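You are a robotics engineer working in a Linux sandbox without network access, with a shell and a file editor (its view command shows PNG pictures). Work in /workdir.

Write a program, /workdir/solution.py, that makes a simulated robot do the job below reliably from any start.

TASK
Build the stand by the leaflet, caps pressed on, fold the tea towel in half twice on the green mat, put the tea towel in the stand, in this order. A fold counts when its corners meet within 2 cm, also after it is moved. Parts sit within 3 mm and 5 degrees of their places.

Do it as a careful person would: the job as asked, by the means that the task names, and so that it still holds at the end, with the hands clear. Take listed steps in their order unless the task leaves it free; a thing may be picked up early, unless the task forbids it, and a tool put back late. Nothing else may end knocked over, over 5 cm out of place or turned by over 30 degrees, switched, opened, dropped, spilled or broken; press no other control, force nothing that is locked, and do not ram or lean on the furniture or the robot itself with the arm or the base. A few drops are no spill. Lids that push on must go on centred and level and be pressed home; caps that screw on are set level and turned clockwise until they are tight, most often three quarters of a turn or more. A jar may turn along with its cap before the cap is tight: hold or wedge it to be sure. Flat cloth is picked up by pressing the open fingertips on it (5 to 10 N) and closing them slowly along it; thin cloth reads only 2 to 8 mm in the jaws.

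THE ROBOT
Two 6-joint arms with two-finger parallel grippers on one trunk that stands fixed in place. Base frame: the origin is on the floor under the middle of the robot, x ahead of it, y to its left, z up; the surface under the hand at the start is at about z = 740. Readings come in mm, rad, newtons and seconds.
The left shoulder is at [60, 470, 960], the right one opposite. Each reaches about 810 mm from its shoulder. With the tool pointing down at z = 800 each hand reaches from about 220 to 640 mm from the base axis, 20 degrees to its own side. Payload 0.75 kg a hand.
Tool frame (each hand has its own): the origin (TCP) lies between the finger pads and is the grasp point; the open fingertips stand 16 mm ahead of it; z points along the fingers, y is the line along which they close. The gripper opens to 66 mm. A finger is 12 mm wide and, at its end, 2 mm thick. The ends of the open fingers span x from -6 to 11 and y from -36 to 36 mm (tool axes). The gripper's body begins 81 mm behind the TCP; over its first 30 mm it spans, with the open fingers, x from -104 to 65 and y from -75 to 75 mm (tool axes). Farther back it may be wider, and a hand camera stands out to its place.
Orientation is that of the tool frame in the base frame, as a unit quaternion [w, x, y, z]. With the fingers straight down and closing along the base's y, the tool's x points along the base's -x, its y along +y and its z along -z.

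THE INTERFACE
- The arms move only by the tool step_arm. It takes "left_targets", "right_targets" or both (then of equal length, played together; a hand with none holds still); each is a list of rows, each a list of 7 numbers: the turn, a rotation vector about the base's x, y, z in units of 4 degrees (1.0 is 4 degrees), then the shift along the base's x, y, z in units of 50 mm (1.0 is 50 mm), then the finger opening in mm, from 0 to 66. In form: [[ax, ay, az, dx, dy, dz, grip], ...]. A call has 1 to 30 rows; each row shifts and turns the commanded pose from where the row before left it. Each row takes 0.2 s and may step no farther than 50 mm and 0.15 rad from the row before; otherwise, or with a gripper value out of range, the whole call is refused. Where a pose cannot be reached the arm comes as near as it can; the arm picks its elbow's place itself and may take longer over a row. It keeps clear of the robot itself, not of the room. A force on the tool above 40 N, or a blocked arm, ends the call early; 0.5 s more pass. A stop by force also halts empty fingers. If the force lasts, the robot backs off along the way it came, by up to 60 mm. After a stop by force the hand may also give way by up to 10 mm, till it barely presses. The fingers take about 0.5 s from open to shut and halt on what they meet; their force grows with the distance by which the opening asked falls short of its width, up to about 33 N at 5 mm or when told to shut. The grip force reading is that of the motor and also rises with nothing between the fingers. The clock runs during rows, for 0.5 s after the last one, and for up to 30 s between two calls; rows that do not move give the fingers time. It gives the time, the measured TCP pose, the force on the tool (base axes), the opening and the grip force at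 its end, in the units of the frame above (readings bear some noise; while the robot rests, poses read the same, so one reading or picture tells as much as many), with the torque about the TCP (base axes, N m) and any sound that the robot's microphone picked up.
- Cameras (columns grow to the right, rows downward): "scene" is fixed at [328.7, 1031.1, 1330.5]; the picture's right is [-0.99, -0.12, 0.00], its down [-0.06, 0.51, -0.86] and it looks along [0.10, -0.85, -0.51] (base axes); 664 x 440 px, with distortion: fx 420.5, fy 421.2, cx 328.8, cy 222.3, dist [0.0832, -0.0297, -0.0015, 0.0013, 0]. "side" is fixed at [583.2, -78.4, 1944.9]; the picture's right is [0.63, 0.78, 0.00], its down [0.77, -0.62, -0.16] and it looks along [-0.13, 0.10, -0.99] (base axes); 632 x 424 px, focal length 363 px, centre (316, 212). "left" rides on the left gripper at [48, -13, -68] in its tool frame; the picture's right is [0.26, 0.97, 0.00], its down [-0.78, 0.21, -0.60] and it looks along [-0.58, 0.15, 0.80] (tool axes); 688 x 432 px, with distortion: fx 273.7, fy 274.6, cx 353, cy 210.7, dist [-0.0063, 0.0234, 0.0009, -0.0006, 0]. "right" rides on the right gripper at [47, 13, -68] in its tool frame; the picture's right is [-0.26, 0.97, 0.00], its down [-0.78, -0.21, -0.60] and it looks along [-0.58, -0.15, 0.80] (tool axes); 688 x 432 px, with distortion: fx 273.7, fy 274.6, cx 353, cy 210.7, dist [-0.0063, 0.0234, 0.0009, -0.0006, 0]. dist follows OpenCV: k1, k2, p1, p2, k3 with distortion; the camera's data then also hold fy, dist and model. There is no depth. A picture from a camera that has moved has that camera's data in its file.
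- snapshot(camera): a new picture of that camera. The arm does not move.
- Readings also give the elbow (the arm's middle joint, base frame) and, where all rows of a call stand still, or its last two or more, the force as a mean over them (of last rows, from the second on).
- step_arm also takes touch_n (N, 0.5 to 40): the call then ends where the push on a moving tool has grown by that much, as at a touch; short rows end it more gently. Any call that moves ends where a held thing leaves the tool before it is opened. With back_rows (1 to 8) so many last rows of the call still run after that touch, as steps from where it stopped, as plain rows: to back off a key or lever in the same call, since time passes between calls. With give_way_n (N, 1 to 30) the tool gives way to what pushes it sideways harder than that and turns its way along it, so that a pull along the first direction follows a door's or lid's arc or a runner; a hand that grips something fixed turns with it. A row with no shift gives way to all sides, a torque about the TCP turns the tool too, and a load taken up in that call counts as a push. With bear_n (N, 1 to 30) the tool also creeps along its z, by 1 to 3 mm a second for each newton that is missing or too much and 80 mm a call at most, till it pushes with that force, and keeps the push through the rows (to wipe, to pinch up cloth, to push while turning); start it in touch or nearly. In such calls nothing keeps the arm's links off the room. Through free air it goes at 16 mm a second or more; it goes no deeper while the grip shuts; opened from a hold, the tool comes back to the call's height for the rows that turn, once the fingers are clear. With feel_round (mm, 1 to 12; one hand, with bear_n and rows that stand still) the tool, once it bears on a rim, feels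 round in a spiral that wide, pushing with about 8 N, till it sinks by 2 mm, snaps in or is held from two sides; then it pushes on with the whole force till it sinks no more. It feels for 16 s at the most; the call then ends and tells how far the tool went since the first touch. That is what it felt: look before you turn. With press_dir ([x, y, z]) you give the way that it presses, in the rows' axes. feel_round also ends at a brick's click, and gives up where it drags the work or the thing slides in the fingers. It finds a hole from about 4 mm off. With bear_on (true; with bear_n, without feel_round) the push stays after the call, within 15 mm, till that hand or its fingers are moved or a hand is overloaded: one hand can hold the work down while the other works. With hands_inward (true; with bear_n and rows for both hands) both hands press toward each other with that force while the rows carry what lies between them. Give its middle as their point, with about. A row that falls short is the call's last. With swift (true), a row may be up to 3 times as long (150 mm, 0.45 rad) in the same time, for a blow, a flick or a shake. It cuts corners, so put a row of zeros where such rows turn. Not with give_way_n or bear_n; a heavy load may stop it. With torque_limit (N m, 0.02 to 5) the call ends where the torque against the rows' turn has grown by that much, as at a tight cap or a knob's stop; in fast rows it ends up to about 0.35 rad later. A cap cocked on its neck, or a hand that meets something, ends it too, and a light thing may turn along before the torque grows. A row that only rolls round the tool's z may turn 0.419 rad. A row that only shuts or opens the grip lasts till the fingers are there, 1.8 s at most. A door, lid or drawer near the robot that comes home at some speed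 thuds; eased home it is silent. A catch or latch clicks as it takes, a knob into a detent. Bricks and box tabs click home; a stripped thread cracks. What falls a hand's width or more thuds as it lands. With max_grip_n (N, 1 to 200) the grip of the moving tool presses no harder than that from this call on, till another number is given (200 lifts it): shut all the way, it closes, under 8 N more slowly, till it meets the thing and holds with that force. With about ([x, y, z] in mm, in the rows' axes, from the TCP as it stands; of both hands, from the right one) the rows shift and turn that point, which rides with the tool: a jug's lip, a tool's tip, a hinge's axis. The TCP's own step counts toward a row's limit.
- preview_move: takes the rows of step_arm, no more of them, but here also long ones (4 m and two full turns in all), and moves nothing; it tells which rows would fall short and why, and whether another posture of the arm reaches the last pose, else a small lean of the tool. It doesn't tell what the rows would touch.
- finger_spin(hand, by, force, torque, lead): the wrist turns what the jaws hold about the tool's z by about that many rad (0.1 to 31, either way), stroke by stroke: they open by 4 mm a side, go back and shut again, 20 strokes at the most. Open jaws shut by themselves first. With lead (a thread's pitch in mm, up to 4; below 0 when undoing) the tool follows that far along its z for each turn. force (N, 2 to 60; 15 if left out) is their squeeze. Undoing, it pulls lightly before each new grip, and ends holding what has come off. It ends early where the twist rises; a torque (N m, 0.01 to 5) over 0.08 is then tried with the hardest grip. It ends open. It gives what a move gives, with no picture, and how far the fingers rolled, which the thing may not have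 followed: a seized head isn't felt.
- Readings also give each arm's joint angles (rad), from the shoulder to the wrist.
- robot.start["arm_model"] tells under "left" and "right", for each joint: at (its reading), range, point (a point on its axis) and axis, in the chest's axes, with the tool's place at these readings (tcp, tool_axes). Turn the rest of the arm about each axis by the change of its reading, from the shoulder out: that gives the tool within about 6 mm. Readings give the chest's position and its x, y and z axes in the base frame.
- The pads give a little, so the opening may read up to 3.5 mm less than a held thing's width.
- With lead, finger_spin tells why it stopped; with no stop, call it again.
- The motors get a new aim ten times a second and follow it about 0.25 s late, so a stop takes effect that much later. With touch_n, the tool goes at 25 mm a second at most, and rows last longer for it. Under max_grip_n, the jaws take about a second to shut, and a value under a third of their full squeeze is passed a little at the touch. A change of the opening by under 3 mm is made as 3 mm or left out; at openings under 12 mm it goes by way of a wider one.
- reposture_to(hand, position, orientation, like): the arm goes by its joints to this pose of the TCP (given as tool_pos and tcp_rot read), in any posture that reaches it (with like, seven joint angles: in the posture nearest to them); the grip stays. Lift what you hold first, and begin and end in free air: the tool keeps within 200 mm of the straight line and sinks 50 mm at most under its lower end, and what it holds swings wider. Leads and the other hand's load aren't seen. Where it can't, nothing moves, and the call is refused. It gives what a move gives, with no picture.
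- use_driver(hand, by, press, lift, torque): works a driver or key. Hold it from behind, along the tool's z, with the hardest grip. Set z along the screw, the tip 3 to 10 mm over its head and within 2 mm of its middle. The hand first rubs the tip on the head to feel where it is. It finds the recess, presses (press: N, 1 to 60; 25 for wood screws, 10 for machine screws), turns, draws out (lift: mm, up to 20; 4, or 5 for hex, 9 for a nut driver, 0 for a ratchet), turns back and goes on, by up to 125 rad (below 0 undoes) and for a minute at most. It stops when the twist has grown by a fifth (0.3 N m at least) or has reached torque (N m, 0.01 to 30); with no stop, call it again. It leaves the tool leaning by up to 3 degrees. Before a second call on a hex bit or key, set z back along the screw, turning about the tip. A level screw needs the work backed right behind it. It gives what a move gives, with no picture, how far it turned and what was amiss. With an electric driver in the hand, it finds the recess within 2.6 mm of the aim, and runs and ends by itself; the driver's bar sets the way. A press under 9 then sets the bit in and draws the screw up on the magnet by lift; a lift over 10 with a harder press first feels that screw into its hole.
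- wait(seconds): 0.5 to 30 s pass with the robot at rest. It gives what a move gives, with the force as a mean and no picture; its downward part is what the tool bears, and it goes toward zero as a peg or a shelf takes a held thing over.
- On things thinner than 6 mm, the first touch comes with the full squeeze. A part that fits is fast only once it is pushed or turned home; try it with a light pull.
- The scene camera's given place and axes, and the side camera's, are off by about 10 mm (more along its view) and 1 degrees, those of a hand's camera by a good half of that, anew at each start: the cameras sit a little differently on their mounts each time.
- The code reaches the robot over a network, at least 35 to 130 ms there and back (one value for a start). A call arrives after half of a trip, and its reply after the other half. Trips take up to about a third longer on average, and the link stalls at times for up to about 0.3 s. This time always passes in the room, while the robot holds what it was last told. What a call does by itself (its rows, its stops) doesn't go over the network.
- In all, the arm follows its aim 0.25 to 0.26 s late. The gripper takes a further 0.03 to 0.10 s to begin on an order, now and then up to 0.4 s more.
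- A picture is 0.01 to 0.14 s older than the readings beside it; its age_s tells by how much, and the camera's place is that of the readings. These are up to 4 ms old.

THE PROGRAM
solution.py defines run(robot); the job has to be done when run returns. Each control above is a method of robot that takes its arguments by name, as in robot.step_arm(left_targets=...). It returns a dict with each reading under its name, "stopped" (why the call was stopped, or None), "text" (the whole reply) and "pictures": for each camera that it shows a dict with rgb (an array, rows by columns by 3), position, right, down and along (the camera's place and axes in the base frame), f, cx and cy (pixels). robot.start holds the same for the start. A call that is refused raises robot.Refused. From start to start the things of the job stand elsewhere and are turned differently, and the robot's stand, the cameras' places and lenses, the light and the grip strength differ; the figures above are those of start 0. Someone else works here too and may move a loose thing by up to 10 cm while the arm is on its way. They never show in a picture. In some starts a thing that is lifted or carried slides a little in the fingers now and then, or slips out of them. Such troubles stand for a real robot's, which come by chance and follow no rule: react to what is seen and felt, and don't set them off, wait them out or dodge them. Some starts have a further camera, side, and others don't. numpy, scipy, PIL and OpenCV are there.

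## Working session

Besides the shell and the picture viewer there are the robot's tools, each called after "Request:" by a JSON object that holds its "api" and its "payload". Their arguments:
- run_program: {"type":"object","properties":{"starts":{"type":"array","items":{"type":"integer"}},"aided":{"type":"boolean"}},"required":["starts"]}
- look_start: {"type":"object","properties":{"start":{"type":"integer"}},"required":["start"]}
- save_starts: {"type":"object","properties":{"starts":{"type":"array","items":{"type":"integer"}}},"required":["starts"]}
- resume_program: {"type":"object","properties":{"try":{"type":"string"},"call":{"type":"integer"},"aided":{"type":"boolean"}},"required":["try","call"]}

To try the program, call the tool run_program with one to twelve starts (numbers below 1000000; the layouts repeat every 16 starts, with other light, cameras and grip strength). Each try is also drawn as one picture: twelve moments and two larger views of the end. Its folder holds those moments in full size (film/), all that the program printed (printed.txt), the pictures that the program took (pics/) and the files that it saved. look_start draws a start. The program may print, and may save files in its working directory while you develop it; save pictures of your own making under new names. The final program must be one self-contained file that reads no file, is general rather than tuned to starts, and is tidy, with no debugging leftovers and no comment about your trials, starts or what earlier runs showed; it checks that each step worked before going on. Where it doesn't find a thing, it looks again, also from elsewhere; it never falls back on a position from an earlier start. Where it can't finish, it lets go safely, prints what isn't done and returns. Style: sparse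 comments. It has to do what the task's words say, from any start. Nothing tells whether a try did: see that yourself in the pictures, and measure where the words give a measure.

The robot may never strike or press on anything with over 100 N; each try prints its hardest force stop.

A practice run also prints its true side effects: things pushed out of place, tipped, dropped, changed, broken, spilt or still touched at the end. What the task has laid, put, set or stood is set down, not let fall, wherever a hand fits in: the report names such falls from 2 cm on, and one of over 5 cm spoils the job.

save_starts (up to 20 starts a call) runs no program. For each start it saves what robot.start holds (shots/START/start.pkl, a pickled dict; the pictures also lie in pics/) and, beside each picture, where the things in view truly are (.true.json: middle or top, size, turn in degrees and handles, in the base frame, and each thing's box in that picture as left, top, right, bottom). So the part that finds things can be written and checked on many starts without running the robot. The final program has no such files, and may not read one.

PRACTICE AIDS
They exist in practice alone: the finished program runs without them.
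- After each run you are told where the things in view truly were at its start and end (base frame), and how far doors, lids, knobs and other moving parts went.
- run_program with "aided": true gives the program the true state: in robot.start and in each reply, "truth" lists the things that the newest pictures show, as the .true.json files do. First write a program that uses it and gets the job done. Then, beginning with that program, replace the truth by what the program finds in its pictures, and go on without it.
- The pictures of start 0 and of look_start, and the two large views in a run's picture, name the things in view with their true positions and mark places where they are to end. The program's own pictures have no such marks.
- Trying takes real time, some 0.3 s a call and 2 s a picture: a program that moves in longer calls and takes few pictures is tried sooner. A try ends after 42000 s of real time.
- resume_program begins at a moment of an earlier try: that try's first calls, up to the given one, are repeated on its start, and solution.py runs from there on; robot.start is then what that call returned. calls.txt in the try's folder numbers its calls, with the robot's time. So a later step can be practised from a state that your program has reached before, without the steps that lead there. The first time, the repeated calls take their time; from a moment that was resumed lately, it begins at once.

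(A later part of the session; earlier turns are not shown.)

```bash
cd /workdir/dev && cat > t74.py <<'E'
from lib import *
# towel track: RUN
d=glob.glob(f'/workdir/runs/{sys.argv[1]}*')[0]
last=None
for e in records(d,'shot'):
    for t in e[-1] or []:
        if t['name']=='tea towel' and t.get('own_corners'):
            c=np.array(t['own_corners'])
            if last is None or np.abs(c-last).max()>4: print(prev if last is not None else '', '->', e[1],e[2],e[3],str(c.astype(int).tolist()).replace(' ','')); last=c
            prev=e[1]
E
python3 t74.py 127_start170; grep -E "PECK|SLID" ../runs/127_start170/log.txt | cut -c1-120
```

```text
 -> 4 cal left [[251,170,741],[294,-228,741],[570,-210,741],[527,190,741]]
101 -> 113 towel left [[293,192,741],[314,-204,741],[588,-196,741],[568,201,741]]
125 -> 136 towel left [[300,198,741],[313,-202,741],[588,-197,741],[573,198,741]]
720 -> 734 bar right [[332,122,750],[256,-246,741],[469,-277,741],[434,-57,744]]
755 -> 766 stand right [[326,124,751],[256,-246,741],[469,-277,741],[435,-57,744]]
861 -> 875 cap right [[231,69,672],[255,-249,741],[464,-282,741],[416,-28,744]]
878 -> 885 stub right [[236,-20,607],[254,-250,741],[454,-285,741],[356,27,741]]
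917 -> 932 cap right [[218,66,664],[255,-250,741],[447,-287,741],[385,18,741]]
936 -> 943 stub right [[229,72,672],[254,-250,741],[447,-288,741],[385,17,741]]
PECK long slat 0 [ 0.82 -2.32] -1.83 [-0.64 -0.15 -0.64 -0.91] [-1.47  1.4  -1.51 -2.59] [ 1.8 -0.2  0.7]
PECK long slat 0 [ -6.75 -10.83] -1.97 [-0.64 -0.15 -0.64 -0.91] [-1.39  0.77 -1.41 -2.43] [ 1.4 -0.6  0.9]
PECK long slat 0 [ 1.87 -5.41] -0.64 [-0.55 -0.4  -0.56 -0.87] [-1.13  0.08 -1.14 -1.01] [0.5 0.3 0.7]
PECK long slat 0 [ -1.75 -18.27] 1.41 [-0.55 -0.4  -0.56 -0.87] [-0.82  0.28 -0.84 -2.17] [2.5 1.1 1. ]
PECK long slat 1 [ 1.86 -1.71] -1.87 [-0.64 -0.9  -0.64 -0.98] [-0.74 -1.62 -0.75 -3.13] [-0.2 -0.1  1.1]
PECK long slat 2 [ 0.35 -3.14] -1.73 [-0.91  2.54 -0.91  1.31] [-0.72  3.9  -0.77 -0.95] [0.9 1.1 2.7]
PECK long slat 2 [ -9.25 -11.37] -2.23 [-0.91  2.54 -0.91  1.31] [-2.02  2.07 -2.03 -0.53] [-0.4 -1.1 -0.5]
PECK short slat 0 [-6.64 -8.45] 0.46 [-0.33 -0.12 -0.16 -0.12] [-1.47 -0.77  0.18 -0.78] [2.2 0.5 1.9]
PECK short slat 0 [-6.72 -6.3 ] -0.09 [-0.48 -0.64 -0.7  -0.64] [-0.66 -1.92  0.16 -1.92] [2.  0.6 1.8]
PECK long slat 0 [-0.65 -1.71] -2.16 [ 0.02 -0.31  0.02 -0.24] [ 0.2   0.69  0.19 -1.39] [ 0.8 -0.1  1. ]
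PECK long slat 1 [ 0.53 -2.41] -2.15 [ 0.42 -0.88  0.42 -0.44] [-1.54 -0.18 -1.55 -0.85] [-0.9 -0.2  0.5]
PECK long slat 1 [ -5.56 -13.09] -1.15 [ 0.42 -0.88  0.42 -0.44] [-1.14  0.47 -1.15 -1.57] [1.8 0.  0.4]
PECK long slat 0 [-5.38  1.87] -1.63 [-0.86 -1.56 -0.86 -0.89] [-1.59 -2.59 -1.56  0.58] [-0.3  0.3  1. ]
PECK long slat 0 [-13.02  -6.13] -1.58 [-0.86 -1.56 -0.86 -0.89] [-1.83 -1.62 -1.82  0.3 ] [-0.3 -0.2  1.2]
SLID
SLID
PECK short slat 0 [-10.93  -8.32] -0.58 [-0.36 -0.87 -0.89 -0.87] [-1.11 -1.5  -0.06 -1.5 ] [-3.8 -1.2 -0.8]
PECK short slat 0 [-1.18 -6.38] -1.9 [-0.63  0.33 -0.25  0.33] [ 0.42 -0.83 -0.37 -0.82] [ 1.1 -1.5  0.9]
PECK short slat 1 [-3.54 -8.2 ] -1.41 [0.3  0.21 0.77 0.21] [0.81 0.15 0.24 0.15] [ 1.5 -0.1  0.6]
PECK price board 0 [-0.56 -0.49] 0.0 [0.14 0.15 0.19 0.15] [0.18 1.18 0.8  1.18] [-2.3 -1.5 15. ]
PECK price board 1 [-10.31 -10.07] 0.0 [ 0.11 -0.25 -0.29 -0.25] [-1.42 -0.76 -0.08 -0.76] [1.5 0.7 0.5]
```

```bash
cd /workdir/dev && awk '/CHECKPOINT part 7/{f=1} f{print} /shot 734/{exit}' ../runs/127_start170/log.txt | cut -c1-160; cat t70.py; cat lib.py | head -60
```

```text
CHECKPOINT part 7 of the stand 717 t 1289.9
   shot 720 left bar t 1295.2 [613.1  229.55 873.58]
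BAR short slat [628.2  240.95 742.53] -6.12 0.84 1
      settle [-2.93  0.32 -0.62  0.34  0.49 -0.12]
      settle [-2.14 -0.06 -1.83  0.36  0.72 -0.23]
TAKE left short slat 16.8 [-1.53 -1.11 21.87] [-7.69 -2.17]
   shot 734 right bar t 1323.3 [299.04  -9.02 868.74]
from lib import *
import os
# args RUN:call,call ; shows picture + classes
ims=[];lab=[]
for a in sys.argv[1:]:
    r,k=a.split(':')
    S={s.n:s for s in shots(r,None,tint=False)}
    for i in k.split(','):
        s=S[min(S,key=lambda n:abs(n-int(i)))]
        ims.append(s.rgb); lab.append(f'{r} {s.n} {s.tag}')
        if os.environ.get('C','1')=='1': ims.append(PAL[s.colours]); lab.append('')
grid(ims,cols=int(os.environ.get('COLS',2)),labels=lab,scale=float(os.environ.get('S',0.8)))
import sys,glob,types,pickle,numpy as np,cv2
sol=types.ModuleType('sol'); sys.modules['sol']=sol
exec(compile(''.join(open(f).read() for f in sorted(glob.glob('/workdir/src/*.py'))),'/workdir/dev/_all.py','exec'),sol.__dict__)
open('/workdir/dev/_all.py','w').write(''.join(open(f).read() for f in sorted(glob.glob('/workdir/src/*.py'))))
from sol import *
np.set_printoptions(precision=2,suppress=True,linewidth=200)
def start(s): return pickle.load(open(f'/workdir/shots/{s%16}/start.pkl','rb'))
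def rundir(r): return glob.glob(f'/workdir/runs/{r}')[0] if '/' not in r else r
def records(r,kind=None):
    out=[]
    with open(rundir(r)+'/log.pkl','rb') as f:
        while True:
            try: e=pickle.load(f)
            except Exception: break
            if kind is None or e[0]==kind:
                un=lambda x: x if x.ndim==3 else cv2.imdecode(x,1)[...,::-1].copy()
                if e[0]=='shot': e[4]['rgb']=un(e[4]['rgb'])
                if e[0]=='peek': e=e[:3]+(un(e[3]),)
                out.append(e)
    return out
_S0=None
_T={}
def tints(r):
    if r not in _T:
        S=shots(r,'cal',False); _T[r]={}
        for h in ('left','right'):
            Q=[s for s in S if s.arm.name==h]
            if Q:
                for s in Q: s.arm=Q[0].arm
                balance(Q[0].arm,Q,np.array([430,0,741.])); _T[r][h]=Q[0].arm.tint
    return _T[r]
PAL=np.array([[0,0,0],[70,70,70],[255,0,0],[0,200,220],[0,130,0],[220,160,60],[255,255,255]],np.uint8)
def shots(r,tag=None,tint=True):
    global _S0
    _S0=_S0 or start(0); out=[]
    E=records(r,'shot'); last={e[3]:e[5] for e in E}
    for _,n,t,h,pic,err,mount,op,truth in E:
        if not err.any(): err=last[h]
        if tag is not None and not t.startswith(tag): continue
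        a=Arm(h,_S0); a.errors=err; a.mount=mount; a.opening=op
        a.tint=[e for e in E if e[3]==h][-1][4]['tint'] if 'tint' in pic else tints(r).get(h,a.tint) if tint else a.tint
        s=Shot(pic,a); s.tag=t; s.n=n; s.truth=truth; out.append(s)
    return out
def grid(ims,fn='/workdir/view/a.png',cols=2,scale=1,labels=None):
    ims=[np.ascontiguousarray(i if i.ndim==3 else np.dstack([i]*3)) for i in ims]
    if scale!=1: ims=[cv2.resize(i,None,fx=scale,fy=scale,interpolation=cv2.INTER_AREA if scale<1 else cv2.INTER_CUBIC) for i in ims]
    H=max(i.shape[0] for i in ims);W=max(i.shape[1] for i in ims)
    out=np.zeros((H*((len(ims)+cols-1)//cols),W*min(cols,len(ims)),3),np.uint8)
    for k,i in enumerate(ims):
        y,x=k//cols*H,k%cols*W; out[y:y+i.shape[0],x:x+i.shape[1]]=i
        if labels: cv2.putText(out,str(labels[k]),(x+3,y+14),0,0.5,(255,255,0),1)
    cv2.imwrite(fn,out[:,:,::-1])
def dots(im,uv,c=(0,255,0),r=1):
    for u in np.reshape(uv,(-1,2)):
        if np.abs(u).max()<3000: cv2.circle(im,(int(round(u[0]*16)),int(round(u[1]*16))),int(r*16),c,-1,cv2.LINE_AA,4)
def truth_things(s):
    import json
    seen={}
    for f in glob.glob(f'/workdir/shots/{s%16}/pics/*.true.json'):
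        for t in json.load(open(f))['things']: seen[(t['name'],tuple(t.get('centre',t.get('top'))))]=t
```

```bash
cd /workdir/dev && ls ../runs/127_start170/film; sed -n '719,735p' ../runs/127_start170/calls.txt | cut -c1-150; python3 - <<'E'
from lib import *
d='/workdir/runs/127_start170'
st=pickle.load(open(d+'/state_717.pkl','rb'))
a=Arm('left',start(0)); a.errors=st['left']['errors']
for e in records(d,'step'):
    if 720<e[1]<734:
        for n,aim,read,f,m,_,_ in e[2]:
            if n=='left':
                p=a.fk(read+a.offsets(read)); print(e[1],p[:3,3],p[:3,2],f,m)
E
C=0 python3 t70.py 127_start170:720,734
```

```text
00_0s.png
01_85s.png
02_133s.png
03_239s.png
04_463s.png
05_705s.png
06_850s.png
07_1175s.png
08_1610s.png
09_1770s.png
10_1796s.png
11_1822s.png
719 1295.2 s step_arm
720 1295.4 s snapshot
721 1296.7 s step_arm
722 1301.7 s step_arm
723 1302.8 s step_arm
724 1303.8 s step_arm
725 1305.0 s step_arm
726 1306.1 s step_arm
727 1310.1 s step_arm
728 1311.1 s step_arm
729 1312.2 s step_arm
730 1313.2 s step_arm
731 1314.5 s step_arm
732 1318.9 s step_arm
733 1323.3 s step_arm
734 1323.5 s snapshot
735 1324.7 s step_arm
721 [615.76 226.04 890.47] [ 0.14 -0.05 -0.99] [ 4.4 -2.6  0.6] [0.04 0.   0.05]
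722 [621.35 244.73 781.31] [ 0.12 -0.05 -0.99] [-8.9  2.5  1.5] [ 0.07  0.03 -0.05]
723 [626.35 242.8  785.51] [ 0.14 -0.06 -0.99] [ 6.3 -2.1 -2. ] [-0.02 -0.02 -0.01]
724 [625.55 243.19 786.73] [ 0.14 -0.06 -0.99] [10.3 -3.9 -0.9] [ 0.04  0.04 -0.03]
725 [624.28 243.51 764.29] [ 0.12 -0.05 -0.99] [-9.4  2.9  2. ] [ 0.   -0.03 -0.09]
726 [624.28 243.52 764.19] [ 0.12 -0.05 -0.99] [-8.8  3.5  1.5] [ 0.   -0.12 -0.03]
727 [280.84  -0.39 781.81] [-0.   -0.13 -0.99] [ 0.5 -0.7  1.4] [0.07 0.01 0.03]
728 [280.06   0.01 765.6 ] [-0.   -0.13 -0.99] [-0.4  1.   1.8] [-0.06  0.    0.01]
729 [279.34  -0.89 762.3 ] [-0.   -0.13 -0.99] [0.  0.9 3.5] [-0.12  0.01 -0.02]
730 [278.94  -0.49 760.9 ] [-0.   -0.13 -0.99] [0.4 0.2 2.5] [ 0.07 -0.04 -0.03]
731 [283.19   5.22 792.42] [-0.   -0.12 -0.99] [ 1.5 -5.5 -1. ] [ 0.05  0.06 -0.08]
732 [337.5  471.04 976.65] [-0.01 -0.   -1.  ] [-3.1 -0.2 -0.8] [ 0.   -0.02  0.05]
```

View /workdir/view/a.png

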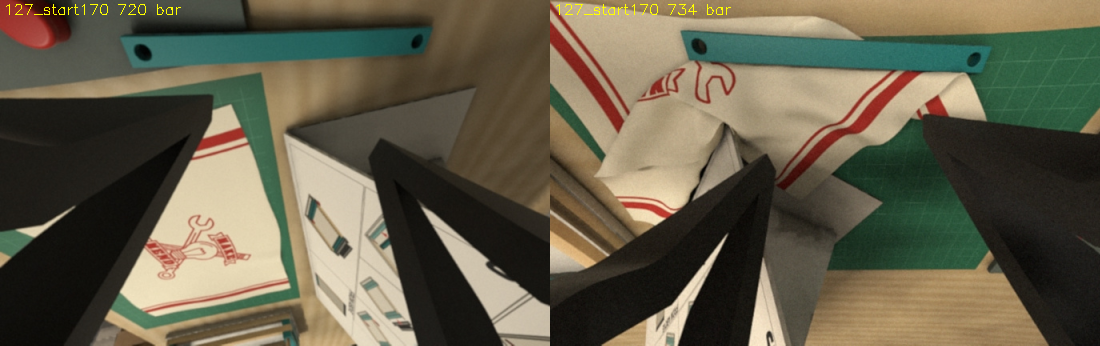

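```bash
cd /workdir && cp src/h_towel.py dev/h_towel_127.py
python3 - <<'E'
exec(open('dev/ed.py').read())
sub('src/g_build.py', ('''        self.put(arm, held, pose, CARRY[arm.name])
        return pose
''', '''        clear_of_leaflet = shifted(arm.goal, [min(self.mat[0, 3] + 20 - arm.goal[0, 3], 0), 0, CARRY[arm.name] + held[2, 3] - arm.goal[2, 3]])
        self.put(arm, held, pose, CARRY[arm.name], *[clear_of_leaflet] * (arm is self.left))
        return pose
'''))
sub('src/h_towel.py',
 ("edge = edge @ frame([-1.5, 14, 0], rz(rad(-1.9)))", "edge = edge @ frame([0, 16, 0], rz(rad(-2.5)))"),
 ('''    def take_closed_corner(self, arm):
        """Sweeps the corner where both folds meet together from its two sides."""
        corner = self.folded @ frame([*-FOLDED, 0]) @ HALF_TURN
''', '''    def take_corners(self, arm):
        """Sweeps the towel's four corners together from both sides, so that they stay together while it is moved."""
        corner = self.folded @ frame([*FOLDED, 0])
'''),
 ("corner(corner, 1, (90, 70), 40, 18)", "corner(corner, 1, (50, 50), 40, 18)"),
 ("the closed corner of the towel is not where it was", "the corners of the towel are not where they were"),
 ("heading = arm.natural_heading(apply(start, spot)) - 0.2", "heading = arm.natural_heading(apply(start, spot)) - 0.5 * turn"),
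 ('''        self.find_folded()
        self.steer(arm, frame(at_height(apply(self.stand, [-5, DOWEL_Y, 0]) + 190 * toward(way), CLOTH), rz(way - rad(55))))
        peek(self, 'steered')  #dev
        self.take_closed_corner(arm)
''', '''        ready = frame(at_height(apply(self.stand, [-5, DOWEL_Y, 0]) + 190 * toward(way), CLOTH), rz(way + rad(125)))
        for share in (0.5, 1):
            self.find_folded()
            self.steer(arm, blend(self.folded, ready, share))
            peek(self, 'steered')  #dev
        self.take_corners(arm)
'''),
 ("""        self.move(arm, shifted(pose, 11 * corner[:3, 0] + 80 * UP), speed=60)
""", """        self.move(arm, shifted(pose, 11 * corner[:3, 0] + 80 * UP), speed=60)
        self.shoot(arm, 'heldup'); peek(self, 'up')  #dev
"""),
 ("self.move(arm, raised(arm.goal, 110), speed=80)\n", "self.move(arm, raised(arm.goal, 110), speed=80)\n        self.look(arm, apply(self.stand, [80, -55, 0]), ahead - 0.8, 170, 14, 12, 'after')  #dev\n"),
 ("say('SCOOP3', np.r_[arm.opening, arm.force, tips(arm) - apply(arm.goal, TIP * UP)]); peek(self, 'stow')", "say('SCOOP3', np.r_[arm.opening, arm.force, tips(arm) - apply(arm.goal, TIP * UP)]); peek(self, 'bitten')"),
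 ("        self.move_together({arm: [pose] * 27}", "        self.shoot(arm, 'bite')  #dev\n        self.move_together({arm: [pose] * 27}"),
)
E
cat > dev/e51.py <<'E'
VARIANTS = {0: dict(bite=24), 1: dict(bite=30)}
def run(robot):
    try:
        P.update(VARIANTS.get(start_number() // 16 % len(VARIANTS), {}))
        job = Job(robot)
        steps = job.steps()
        job.work(steps[:3] + steps[14:-1])
    except Exception:
        say(traceback.format_exc())
E
python3 dev/build.py dev/devtools.py dev/e51.py
```

```text
(no output)
```

Request:
{"api": "run_program", "payload": {"starts": [0,4,9,13,16,20,25,29], "aided": true}}

```text
start 0: the program ran to its end; ended at 668 s after 432 calls; force stops 0; side effects: none; picture: runs/128_start0/film.png
truly, at the start (base frame, mm): stand middle [499.0, -344.0, 779.0], turned -98.0 degrees; long slat middle [328.0, 432.0, 754.0], turned -87.0 degrees; long slat middle [371.0, 435.0, 754.0], turned -87.0 degrees; long slat middle [414.0, 437.0, 754.0], turned -87.0 degrees; long slat middle [457.0, 440.0, 754.0], turned -87.0 degrees; short slat middle [497.0, 482.0, 754.0], turned -87.0 degrees; short slat middle [540.0, 484.0, 754.0], turned -87.0 degrees; short slat middle [583.0, 486.0, 754.0], turned -87.0 degrees; short slat middle [628.0, 520.0, 754.0], turned 86.0 degrees; price board middle [499.0, -344.0, 778.0], turned -98.0 degrees; dowel cap middle [514.0, 295.0, 758.0], turned -160.0 degrees; dowel cap middle [628.0, 310.0, 758.0], turned -46.0 degrees; tea towel middle [433.0, 32.0, 741.0], its own corners [[327.0, 261.0, 741.0], [262.0, -134.0, 733.0], [532.0, -190.0, 741.0], [599.0, 205.0, 741.0]], 100% lying open; green mat top [485.0, 30.0, 740.0], turned -90.0 degrees; stand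 top [499.0, -344.0, 752.0], turned -98.0 degrees
truly, at the end (base frame, mm): stand middle [499.0, -344.0, 779.0], turned -98.0 degrees; long slat middle [328.0, 432.0, 754.0], turned -87.0 degrees; long slat middle [371.0, 435.0, 754.0], turned -87.0 degrees; long slat middle [414.0, 437.0, 754.0], turned -87.0 degrees; long slat middle [457.0, 440.0, 754.0], turned -87.0 degrees; short slat middle [497.0, 482.0, 754.0], turned -87.0 degrees; short slat middle [540.0, 484.0, 754.0], turned -87.0 degrees; short slat middle [583.0, 486.0, 754.0], turned -87.0 degrees; short slat middle [628.0, 520.0, 754.0], turned 86.0 degrees; price board middle [470.0, -532.0, 766.0], turned 173.0 degrees; dowel cap middle [514.0, 295.0, 758.0], turned -160.0 degrees; dowel cap middle [628.0, 310.0, 758.0], turned -46.0 degrees; tea towel middle [502.0, -348.0, 763.0], its own corners [[580.0, -420.0, 757.0], [577.0, -425.0, 765.0], [588.0, -433.0, 763.0], [570.0, -410.0, 761.0]], 22% lying open; green mat top [485.0, 30.0, 740.0], turned -90.0 degrees; stand top [499.0, -344.0, 752.0], turned -98.0 degrees; slat board middle [478.0, 441.0, 744.0], turned -87.0 degrees

start 4: the program ran to its end; ended at 639 s after 408 calls; force stops 0; side effects: none; picture: runs/128_start4/film.png
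truly, at the start (base frame, mm): stand middle [430.0, -313.0, 779.0], turned -94.0 degrees; long slat middle [283.0, 462.0, 754.0], turned -87.0 degrees; long slat middle [326.0, 464.0, 754.0], turned -87.0 degrees; long slat middle [368.0, 467.0, 754.0], turned -87.0 degrees; long slat middle [411.0, 469.0, 754.0], turned -87.0 degrees; short slat middle [452.0, 511.0, 754.0], turned -87.0 degrees; short slat middle [494.0, 514.0, 754.0], turned -87.0 degrees; short slat middle [537.0, 516.0, 754.0], turned -87.0 degrees; short slat middle [580.0, 518.0, 754.0], turned -87.0 degrees; price board middle [430.0, -313.0, 778.0], turned -94.0 degrees; dowel cap middle [518.0, 356.0, 758.0], turned 86.0 degrees; dowel cap middle [741.0, 383.0, 749.0], turned -113.0 degrees; tea towel middle [420.0, 69.0, 741.0], its own corners [[259.0, 263.0, 741.0], [296.0, -135.0, 741.0], [572.0, -121.0, 741.0], [535.0, 279.0, 741.0]], 100% lying open; green mat top [435.0, 30.0, 740.0], turned -90.0 degrees; stand top [430.0, -313.0, 752.0], turned -94.0 degrees; slat board middle [433.0, 470.0, 744.0], turned -87.0 degrees
truly, at the end (base frame, mm): stand middle [430.0, -313.0, 779.0], turned -94.0 degrees; long slat middle [283.0, 462.0, 754.0], turned -87.0 degrees; long slat middle [326.0, 464.0, 754.0], turned -87.0 degrees; long slat middle [368.0, 467.0, 754.0], turned -87.0 degrees; long slat middle [411.0, 469.0, 754.0], turned -87.0 degrees; short slat middle [452.0, 511.0, 754.0], turned -87.0 degrees; short slat middle [494.0, 514.0, 754.0], turned -87.0 degrees; short slat middle [537.0, 516.0, 754.0], turned -87.0 degrees; short slat middle [580.0, 518.0, 754.0], turned -87.0 degrees; price board middle [415.0, -502.0, 766.0], turned 175.0 degrees; dowel cap middle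 [518.0, 356.0, 758.0], turned 86.0 degrees; dowel cap middle [741.0, 383.0, 749.0], turned -113.0 degrees; tea towel middle [439.0, -313.0, 762.0], its own corners [[509.0, -385.0, 753.0], [522.0, -383.0, 766.0], [525.0, -395.0, 754.0], [505.0, -376.0, 759.0]], 23% lying open; green mat top [435.0, 30.0, 740.0], turned -90.0 degrees; stand top [430.0, -313.0, 752.0], turned -94.0 degrees; slat board middle [433.0, 470.0, 744.0], turned -87.0 degrees

start 9: the program ran to its end; ended at 606 s after 409 calls; force stops 0; side effects: none; picture: runs/128_start9/film.png
truly, at the start (base frame, mm): stand middle [501.0, -383.0, 779.0], turned -77.0 degrees; long slat middle [338.0, 394.0, 754.0], turned -93.0 degrees; long slat middle [381.0, 392.0, 754.0], turned -93.0 degrees; long slat middle [423.0, 390.0, 754.0], turned -93.0 degrees; long slat middle [466.0, 388.0, 754.0], turned -93.0 degrees; short slat middle [511.0, 426.0, 754.0], turned -93.0 degrees; short slat middle [754.0, 363.0, 745.0], turned 103.0 degrees; short slat middle [596.0, 421.0, 754.0], turned -93.0 degrees; short slat middle [639.0, 419.0, 754.0], turned -93.0 degrees; price board middle [501.0, -383.0, 778.0], turned -77.0 degrees; dowel cap middle [548.0, 357.0, 758.0], turned 177.0 degrees; dowel cap middle [642.0, 241.0, 758.0], turned -170.0 degrees; tea towel middle [525.0, -4.0, 741.0], its own corners [[364.0, 190.0, 741.0], [401.0, -208.0, 741.0], [677.0, -194.0, 741.0], [640.0, 206.0, 741.0]], 100% lying open; green mat top [485.0, -20.0, 740.0], turned -90.0 degrees; stand top [501.0, -383.0, 752.0], turned -77.0 degrees; slat board middle [488.0, 387.0, 744.0], turned -93.0 degrees
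truly, at the end (base frame, mm): stand middle [501.0, -383.0, 779.0], turned -77.0 degrees; long slat middle [338.0, 394.0, 754.0], turned -93.0 degrees; long slat middle [381.0, 392.0, 754.0], turned -93.0 degrees; long slat middle [423.0, 390.0, 754.0], turned -93.0 degrees; long slat middle [466.0, 388.0, 754.0], turned -93.0 degrees; short slat middle [511.0, 426.0, 754.0], turned -93.0 degrees; short slat middle [754.0, 363.0, 745.0], turned 103.0 degrees; short slat middle [596.0, 421.0, 754.0], turned -93.0 degrees; short slat middle [639.0, 419.0, 754.0], turned -93.0 degrees; price board middle [544.0, -569.0, 766.0], turned -167.0 degrees; dowel cap middle [548.0, 357.0, 758.0], turned 177.0 degrees; dowel cap middle [642.0, 241.0, 758.0], turned -170.0 degrees; tea towel middle [516.0, -374.0, 761.0], its own corners [[607.0, -425.0, 755.0], [605.0, -433.0, 769.0], [620.0, -431.0, 761.0], [599.0, -425.0, 759.0]], 24% lying open; green mat top [485.0, -20.0, 740.0], turned -90.0 degrees; stand top [501.0, -383.0, 752.0], turned -77.0 degrees; slat board middle [488.0, 387.0, 744.0], turned -93.0 degrees

start 13: the program ran to its end; ended at 568 s after 361 calls; force stops 0; side effects: none; picture: runs/128_start13/film.png
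truly, at the start (base frame, mm): stand middle [410.0, -343.0, 779.0], turned -89.0 degrees; long slat middle [281.0, 477.0, 754.0], turned -93.0 degrees; long slat middle [324.0, 475.0, 754.0], turned -93.0 degrees; long slat middle [367.0, 472.0, 754.0], turned -93.0 degrees; long slat middle [409.0, 470.0, 754.0], turned -93.0 degrees; short slat middle [746.0, 437.0, 745.0], turned 68.0 degrees; short slat middle [497.0, 506.0, 754.0], turned -93.0 degrees; short slat middle [539.0, 504.0, 754.0], turned -93.0 degrees; short slat middle [582.0, 502.0, 754.0], turned -93.0 degrees; price board middle [410.0, -343.0, 778.0], turned -89.0 degrees; dowel cap middle [452.0, 323.0, 758.0], turned -36.0 degrees; dowel cap middle [568.0, 324.0, 758.0], turned 119.0 degrees; tea towel middle [412.0, -16.0, 741.0], its own corners [[233.0, 162.0, 741.0], [308.0, -231.0, 742.0], [582.0, -190.0, 741.0], [507.0, 205.0, 741.0]], 100% lying open; green mat top [435.0, 30.0, 740.0], turned -90.0 degrees; stand top [410.0, -343.0, 752.0], turned -89.0 degrees; slat board middle [431.0, 469.0, 744.0], turned -93.0 degrees
truly, at the end (base frame, mm): stand middle [410.0, -343.0, 779.0], turned -89.0 degrees; long slat middle [281.0, 477.0, 754.0], turned -93.0 degrees; long slat middle [324.0, 475.0, 754.0], turned -93.0 degrees; long slat middle [367.0, 472.0, 754.0], turned -93.0 degrees; long slat middle [409.0, 470.0, 754.0], turned -93.0 degrees; short slat middle [746.0, 437.0, 745.0], turned 68.0 degrees; short slat middle [497.0, 506.0, 754.0], turned -93.0 degrees; short slat middle [539.0, 504.0, 754.0], turned -93.0 degrees; short slat middle [582.0, 502.0, 754.0], turned -93.0 degrees; price board middle [411.0, -534.0, 766.0], turned -179.0 degrees; dowel cap middle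 [452.0, 323.0, 758.0], turned -36.0 degrees; dowel cap middle [568.0, 324.0, 758.0], turned 119.0 degrees; tea towel middle [421.0, -346.0, 763.0], its own corners [[511.0, -388.0, 759.0], [509.0, -410.0, 775.0], [504.0, -410.0, 753.0], [499.0, -395.0, 753.0]], 22% lying open; green mat top [435.0, 30.0, 740.0], turned -90.0 degrees; stand top [410.0, -343.0, 752.0], turned -89.0 degrees; slat board middle [431.0, 469.0, 744.0], turned -93.0 degrees

start 16: the program ran to its end; ended at 463 s after 302 calls; force stops 0; side effects: none; picture: runs/128_start16/film.png
truly, at the start (base frame, mm): stand middle [499.0, -344.0, 779.0], turned -98.0 degrees; long slat middle [328.0, 432.0, 754.0], turned -87.0 degrees; long slat middle [371.0, 435.0, 754.0], turned -87.0 degrees; long slat middle [414.0, 437.0, 754.0], turned -87.0 degrees; long slat middle [457.0, 440.0, 754.0], turned -87.0 degrees; short slat middle [497.0, 482.0, 754.0], turned -87.0 degrees; short slat middle [540.0, 484.0, 754.0], turned -87.0 degrees; short slat middle [583.0, 486.0, 754.0], turned -87.0 degrees; short slat middle [628.0, 520.0, 754.0], turned 86.0 degrees; price board middle [499.0, -344.0, 778.0], turned -98.0 degrees; dowel cap middle [514.0, 295.0, 758.0], turned -160.0 degrees; dowel cap middle [628.0, 310.0, 758.0], turned -46.0 degrees; tea towel middle [433.0, 32.0, 741.0], its own corners [[327.0, 261.0, 741.0], [262.0, -134.0, 733.0], [532.0, -190.0, 741.0], [599.0, 205.0, 741.0]], 100% lying open; green mat top [485.0, 30.0, 740.0], turned -90.0 degrees; stand top [499.0, -344.0, 752.0], turned -98.0 degrees
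truly, at the end (base frame, mm): stand middle [499.0, -344.0, 779.0], turned -98.0 degrees; long slat middle [328.0, 432.0, 754.0], turned -87.0 degrees; long slat middle [371.0, 435.0, 754.0], turned -87.0 degrees; long slat middle [414.0, 437.0, 754.0], turned -87.0 degrees; long slat middle [457.0, 440.0, 754.0], turned -87.0 degrees; short slat middle [497.0, 482.0, 754.0], turned -87.0 degrees; short slat middle [540.0, 484.0, 754.0], turned -87.0 degrees; short slat middle [583.0, 486.0, 754.0], turned -87.0 degrees; short slat middle [628.0, 520.0, 754.0], turned 86.0 degrees; price board middle [472.0, -534.0, 766.0], turned 172.0 degrees; dowel cap middle [514.0, 295.0, 758.0], turned -160.0 degrees; dowel cap middle [628.0, 310.0, 758.0], turned -46.0 degrees; tea towel middle [387.0, -58.0, 754.0], its own corners [[440.0, -49.0, 741.0], [419.0, -49.0, 769.0], [442.0, -63.0, 765.0], [457.0, -61.0, 741.0]], 18% lying open; green mat top [485.0, 30.0, 740.0], turned -90.0 degrees; stand top [499.0, -344.0, 752.0], turned -98.0 degrees; slat board middle [478.0, 441.0, 744.0], turned -87.0 degrees
Stopped at the second fold: an end of the towel is not where it was. Not done: the second fold, smoothing the hem, matching the corners, putting the towel in the stand.

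start 20: the program ran to its end; ended at 687 s after 432 calls; force stops 0; side effects: none; picture: runs/128_start20/film.png
truly, at the start (base frame, mm): stand middle [430.0, -313.0, 779.0], turned -94.0 degrees; long slat middle [283.0, 462.0, 754.0], turned -87.0 degrees; long slat middle [326.0, 464.0, 754.0], turned -87.0 degrees; long slat middle [368.0, 467.0, 754.0], turned -87.0 degrees; long slat middle [411.0, 469.0, 754.0], turned -87.0 degrees; short slat middle [452.0, 511.0, 754.0], turned -87.0 degrees; short slat middle [494.0, 514.0, 754.0], turned -87.0 degrees; short slat middle [537.0, 516.0, 754.0], turned -87.0 degrees; short slat middle [580.0, 518.0, 754.0], turned -87.0 degrees; price board middle [430.0, -313.0, 778.0], turned -94.0 degrees; dowel cap middle [518.0, 356.0, 758.0], turned 86.0 degrees; dowel cap middle [741.0, 383.0, 749.0], turned -113.0 degrees; tea towel middle [420.0, 69.0, 741.0], its own corners [[259.0, 263.0, 741.0], [296.0, -135.0, 741.0], [572.0, -121.0, 741.0], [535.0, 279.0, 741.0]], 100% lying open; green mat top [435.0, 30.0, 740.0], turned -90.0 degrees; stand top [430.0, -313.0, 752.0], turned -94.0 degrees; slat board middle [433.0, 470.0, 744.0], turned -87.0 degrees
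truly, at the end (base frame, mm): stand middle [430.0, -313.0, 779.0], turned -94.0 degrees; long slat middle [283.0, 462.0, 754.0], turned -87.0 degrees; long slat middle [326.0, 464.0, 754.0], turned -87.0 degrees; long slat middle [368.0, 467.0, 754.0], turned -87.0 degrees; long slat middle [411.0, 469.0, 754.0], turned -87.0 degrees; short slat middle [452.0, 511.0, 754.0], turned -87.0 degrees; short slat middle [494.0, 514.0, 754.0], turned -87.0 degrees; short slat middle [537.0, 516.0, 754.0], turned -87.0 degrees; short slat middle [580.0, 518.0, 754.0], turned -87.0 degrees; price board middle [414.0, -500.0, 766.0], turned 175.0 degrees; dowel cap middle [518.0, 356.0, 758.0], turned 86.0 degrees; dowel cap middle [741.0, 383.0, 749.0], turned -113.0 degrees; tea towel middle [441.0, -316.0, 763.0], its own corners [[519.0, -383.0, 756.0], [520.0, -393.0, 765.0], [529.0, -398.0, 762.0], [511.0, -373.0, 765.0]], 23% lying open; green mat top [435.0, 30.0, 740.0], turned -90.0 degrees; stand top [430.0, -313.0, 752.0], turned -94.0 degrees; slat board middle [433.0, 470.0, 744.0], turned -87.0 degrees

start 25: the program ran to its end; ended at 592 s after 386 calls; force stops 0; side effects: none; picture: runs/128_start25/film.png
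truly, at the start (base frame, mm): stand middle [501.0, -383.0, 779.0], turned -77.0 degrees; long slat middle [338.0, 394.0, 754.0], turned -93.0 degrees; long slat middle [381.0, 392.0, 754.0], turned -93.0 degrees; long slat middle [423.0, 390.0, 754.0], turned -93.0 degrees; long slat middle [466.0, 388.0, 754.0], turned -93.0 degrees; short slat middle [511.0, 426.0, 754.0], turned -93.0 degrees; short slat middle [754.0, 363.0, 745.0], turned 103.0 degrees; short slat middle [596.0, 421.0, 754.0], turned -93.0 degrees; short slat middle [639.0, 419.0, 754.0], turned -93.0 degrees; price board middle [501.0, -383.0, 778.0], turned -77.0 degrees; dowel cap middle [548.0, 357.0, 758.0], turned 177.0 degrees; dowel cap middle [642.0, 241.0, 758.0], turned -170.0 degrees; tea towel middle [525.0, -4.0, 741.0], its own corners [[364.0, 190.0, 741.0], [401.0, -208.0, 741.0], [677.0, -194.0, 741.0], [640.0, 206.0, 741.0]], 100% lying open; green mat top [485.0, -20.0, 740.0], turned -90.0 degrees; stand top [501.0, -383.0, 752.0], turned -77.0 degrees; slat board middle [488.0, 387.0, 744.0], turned -93.0 degrees
truly, at the end (base frame, mm): stand middle [501.0, -383.0, 779.0], turned -77.0 degrees; long slat middle [338.0, 394.0, 754.0], turned -93.0 degrees; long slat middle [381.0, 392.0, 754.0], turned -93.0 degrees; long slat middle [423.0, 390.0, 754.0], turned -93.0 degrees; long slat middle [466.0, 388.0, 754.0], turned -93.0 degrees; short slat middle [511.0, 426.0, 754.0], turned -93.0 degrees; short slat middle [754.0, 363.0, 745.0], turned 103.0 degrees; short slat middle [596.0, 421.0, 754.0], turned -93.0 degrees; short slat middle [639.0, 419.0, 754.0], turned -93.0 degrees; price board middle [541.0, -570.0, 766.0], turned -167.0 degrees; dowel cap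 middle [548.0, 357.0, 758.0], turned 177.0 degrees; dowel cap middle [642.0, 241.0, 758.0], turned -170.0 degrees; tea towel middle [520.0, -388.0, 763.0], its own corners [[621.0, -417.0, 755.0], [604.0, -439.0, 765.0], [622.0, -432.0, 772.0], [612.0, -431.0, 762.0]], 23% lying open; green mat top [485.0, -20.0, 740.0], turned -90.0 degrees; stand top [501.0, -383.0, 752.0], turned -77.0 degrees; slat board middle [488.0, 387.0, 744.0], turned -93.0 degrees

start 29: the program ran to its end; ended at 585 s after 375 calls; force stops 0; side effects: none; picture: runs/128_start29/film.png
truly, at the start (base frame, mm): stand middle [410.0, -343.0, 779.0], turned -89.0 degrees; long slat middle [281.0, 477.0, 754.0], turned -93.0 degrees; long slat middle [324.0, 475.0, 754.0], turned -93.0 degrees; long slat middle [367.0, 472.0, 754.0], turned -93.0 degrees; long slat middle [409.0, 470.0, 754.0], turned -93.0 degrees; short slat middle [746.0, 437.0, 745.0], turned 68.0 degrees; short slat middle [497.0, 506.0, 754.0], turned -93.0 degrees; short slat middle [539.0, 504.0, 754.0], turned -93.0 degrees; short slat middle [582.0, 502.0, 754.0], turned -93.0 degrees; price board middle [410.0, -343.0, 778.0], turned -89.0 degrees; dowel cap middle [452.0, 323.0, 758.0], turned -36.0 degrees; dowel cap middle [568.0, 324.0, 758.0], turned 119.0 degrees; tea towel middle [412.0, -16.0, 741.0], its own corners [[233.0, 162.0, 741.0], [308.0, -231.0, 742.0], [582.0, -190.0, 741.0], [507.0, 205.0, 741.0]], 100% lying open; green mat top [435.0, 30.0, 740.0], turned -90.0 degrees; stand top [410.0, -343.0, 752.0], turned -89.0 degrees
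truly, at the end (base frame, mm): stand middle [410.0, -343.0, 779.0], turned -89.0 degrees; long slat middle [281.0, 477.0, 754.0], turned -93.0 degrees; long slat middle [324.0, 475.0, 754.0], turned -93.0 degrees; long slat middle [367.0, 472.0, 754.0], turned -93.0 degrees; long slat middle [409.0, 470.0, 754.0], turned -93.0 degrees; short slat middle [746.0, 437.0, 745.0], turned 68.0 degrees; short slat middle [497.0, 506.0, 754.0], turned -93.0 degrees; short slat middle [539.0, 504.0, 754.0], turned -93.0 degrees; short slat middle [582.0, 502.0, 754.0], turned -93.0 degrees; price board middle [409.0, -532.0, 766.0], turned -179.0 degrees; dowel cap middle [452.0, 323.0, 758.0], turned -36.0 degrees; dowel cap middle [568.0, 324.0, 758.0], turned 119.0 degrees; tea towel middle [428.0, -353.0, 763.0], its own corners [[442.0, -434.0, 759.0], [503.0, -415.0, 781.0], [512.0, -425.0, 770.0], [498.0, -407.0, 753.0]], 24% lying open; green mat top [435.0, 30.0, 740.0], turned -90.0 degrees; stand top [410.0, -343.0, 752.0], turned -89.0 degrees; slat board middle [431.0, 469.0, 744.0], turned -93.0 degrees
```

```bash
cd /workdir/dev; python3 t60.py laid1,done,jogged 128; python3 t60.py steered,bitten,up,stowed 128 | cut -c1-13,23-; ./lg.sh "SCOOP3|TROUBLE" 128 | grep -v STOP | cut -c1-110; S=0.5 COLS=3 python3 t68.py 128_start0:bite:0 128_start0:heldup:0 128_start0:after:0 128_start20:bite:0 128_start20:heldup:0 128_start20:after:0 128_start25:bite:0 128_start25:heldup:0 128_start25:after:0
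```

```text
128_start0    op 2.9   | laid1 L [-7 -5] R [-2 -2] | done x  -4  -2  -2 y  -8  10 -12 z   2   6  12 w  23 | jogged x  -5  -1  -1 y  -8   8  -8 z   2   5  12 w  17
128_start4    op 3.5   | laid1 L [-9 -7] R [ 0 -1] | done x  -7  -5  -5 y -10  14  -8 z   2   8  15 w  25 | jogged x  -7  -8  -7 y  -9  17   7 z   2   3  16 w  26
128_start9    op 3.0   | laid1 L [-4 -4] R [4 2] | done x  -3  -7  -5 y  -8   8  -9 z   2  15  12 w  21 | jogged x  -5 -11 -10 y  -6  12   2 z   2   7  14 w  20
128_start13   op 4.6   | laid1 L [-5 -6] R [6 1] | done x  -6  -6  -7 y  -6  10   9 z   2   2   9 w  17 | jogged x  -6  -6  -7 y  -6  10   9 z   2   2   9 w  17
128_start16   op -     | laid1 L [15  4] R [0 7]
128_start20   op 3.0   | laid1 L [-8 -6] R [0 0] | done x  -9   0   6 y  -7  12 -10 z   2  14   9 w  24 | jogged x  -8   1   7 y  -5  14  -1 z   2   2   9 w  21
128_start25   op 3.4   | laid1 L [-5 -6] R [ 1 -1] | done x  -4  -6 -11 y  -9  -4 -19 z   2   6  10 w  24 | jogged x  -2  -6 -10 y  -6  -8 -11 z   2   8  13 w  20
128_start29   op 8.8   | laid1 L [10 -2] R [1 3] | done x  10  24  21 y  -3   0 -11 z   0   1  14 w  28 | jogged x   9  24  19 y  -3   2   1 z   0   1  11 w  24
128_start0    | steered x  -3   5  -9 y   8  -7   6 z   2   5  13 w  21 | bitten x   1  -4  -1 y  11 -16   3 z   3   7  20 w  28 | up x   1  -4  -1 y  11 -15   4 z   3   7  20 w  27 | stowed x -10   8  -3 y  10 -13  -5 z   4   6   8 w  29
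128_start4    | steered x  -5  14   2 y  10  -8   2 z   2   3  16 w  26 | bitten x  -2   0  -1 y  15 -12  -4 z   2   0  12 w  27 | up x  -2   0   0 y  14 -11  -4 z   1  -2  12 w  25 | stowed x  -4  16  13 y   9 -10   2 z   6   1  13 w  28
128_start9    | steered x  -4  14   0 y   7  -1   6 z   2   7  13 w  20 | bitten x  -1  -1  -2 y   8  -9   8 z   3  15  25 w  26 | up x  -1  -1  -2 y   9  -9   9 z   3  15  25 w  27 | stowed x  -8  13  -2 y   0  -6  -8 z   4   6  14 w  22
128_start13   | steered x   0  11   6 y   7  -4   0 z   2   4   9 w  16 | bitten x   0  -1  -1 y   5  -2   7 z   0   2  25 w  26 | up x   0  -1  -1 y   4  -2   7 z  -1   1  24 w  25 | stowed x -12  -7  -2 y  -7 -22 -22 z  -6  -6  16 w  28
128_start16  
128_start20   | steered x   0   7 -11 y  10 -10  -2 z   2   1   7 w  21 | bitten x   0  -2  -2 y  13 -13  -6 z   0  -1   7 w  26 | up x   0  -2  -2 y  13 -12  -6 z   0  -2   7 w  25 | stowed x  -8  10   1 y  10 -15 -10 z   9   6   9 w  31
128_start25   | steered x  -7  -7 -25 y   5   7  14 z   2   7  14 w  32 | bitten x -14  -4 -16 y   6   4  13 z  -1  13   2 w  21 | up x -11  -2 -13 y   8   6  16 z  -4  11   0 w  21 | stowed x  -9   1 -17 y -14 -15 -22 z   7  17  10 w  30
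128_start29   | steered x -10 -18 -24 y  -6 -20 -14 z   0   0  11 w  30 | bitten x  -1  -2  -3 y  -6 -10   2 z   2  26  30 w  30 | up x  -1  -3  -4 y -10 -13  -2 z  11  37  39 w  39 | stowed x  56  70  61 y  27   9  19 z  -6  11  22 w  71
== 128_start0
SCOOP3 [ 2.9   2.1  -0.9  12.1   4.34 -2.63 -0.42]
== 128_start13
SCOOP3 [ 2.6   0.2  -0.9  14.5  -2.58 -1.41 -2.04]
== 128_start16
TROUBLE 238 an end of the towel is not where it was | fold_across measure_end
TROUBLE 277 an end of the towel is not where it was | fold_across measure_end
TROUBLE 290 an end of the towel is not where it was | fold_across measure_end
TROUBLE 299 an end of the towel is not where it was | fold_across measure_end
== 128_start20
SCOOP3 [ 3.9   2.6   2.4  14.5   1.86 -1.96  0.4 ]
== 128_start25
SCOOP3 [ 8.1   1.7   0.7  15.1   3.03 -2.25  1.06]
== 128_start29
SCOOP3 [ 5.2   0.3  -1.   15.6   0.08  1.91  0.71]
== 128_start4
SCOOP3 [ 3.4   4.4   3.5  13.5   9.42 -1.06  0.51]
== 128_start9
SCOOP3 [ 3.   -0.7  -1.1  15.5  -2.56  0.45  0.09]
```

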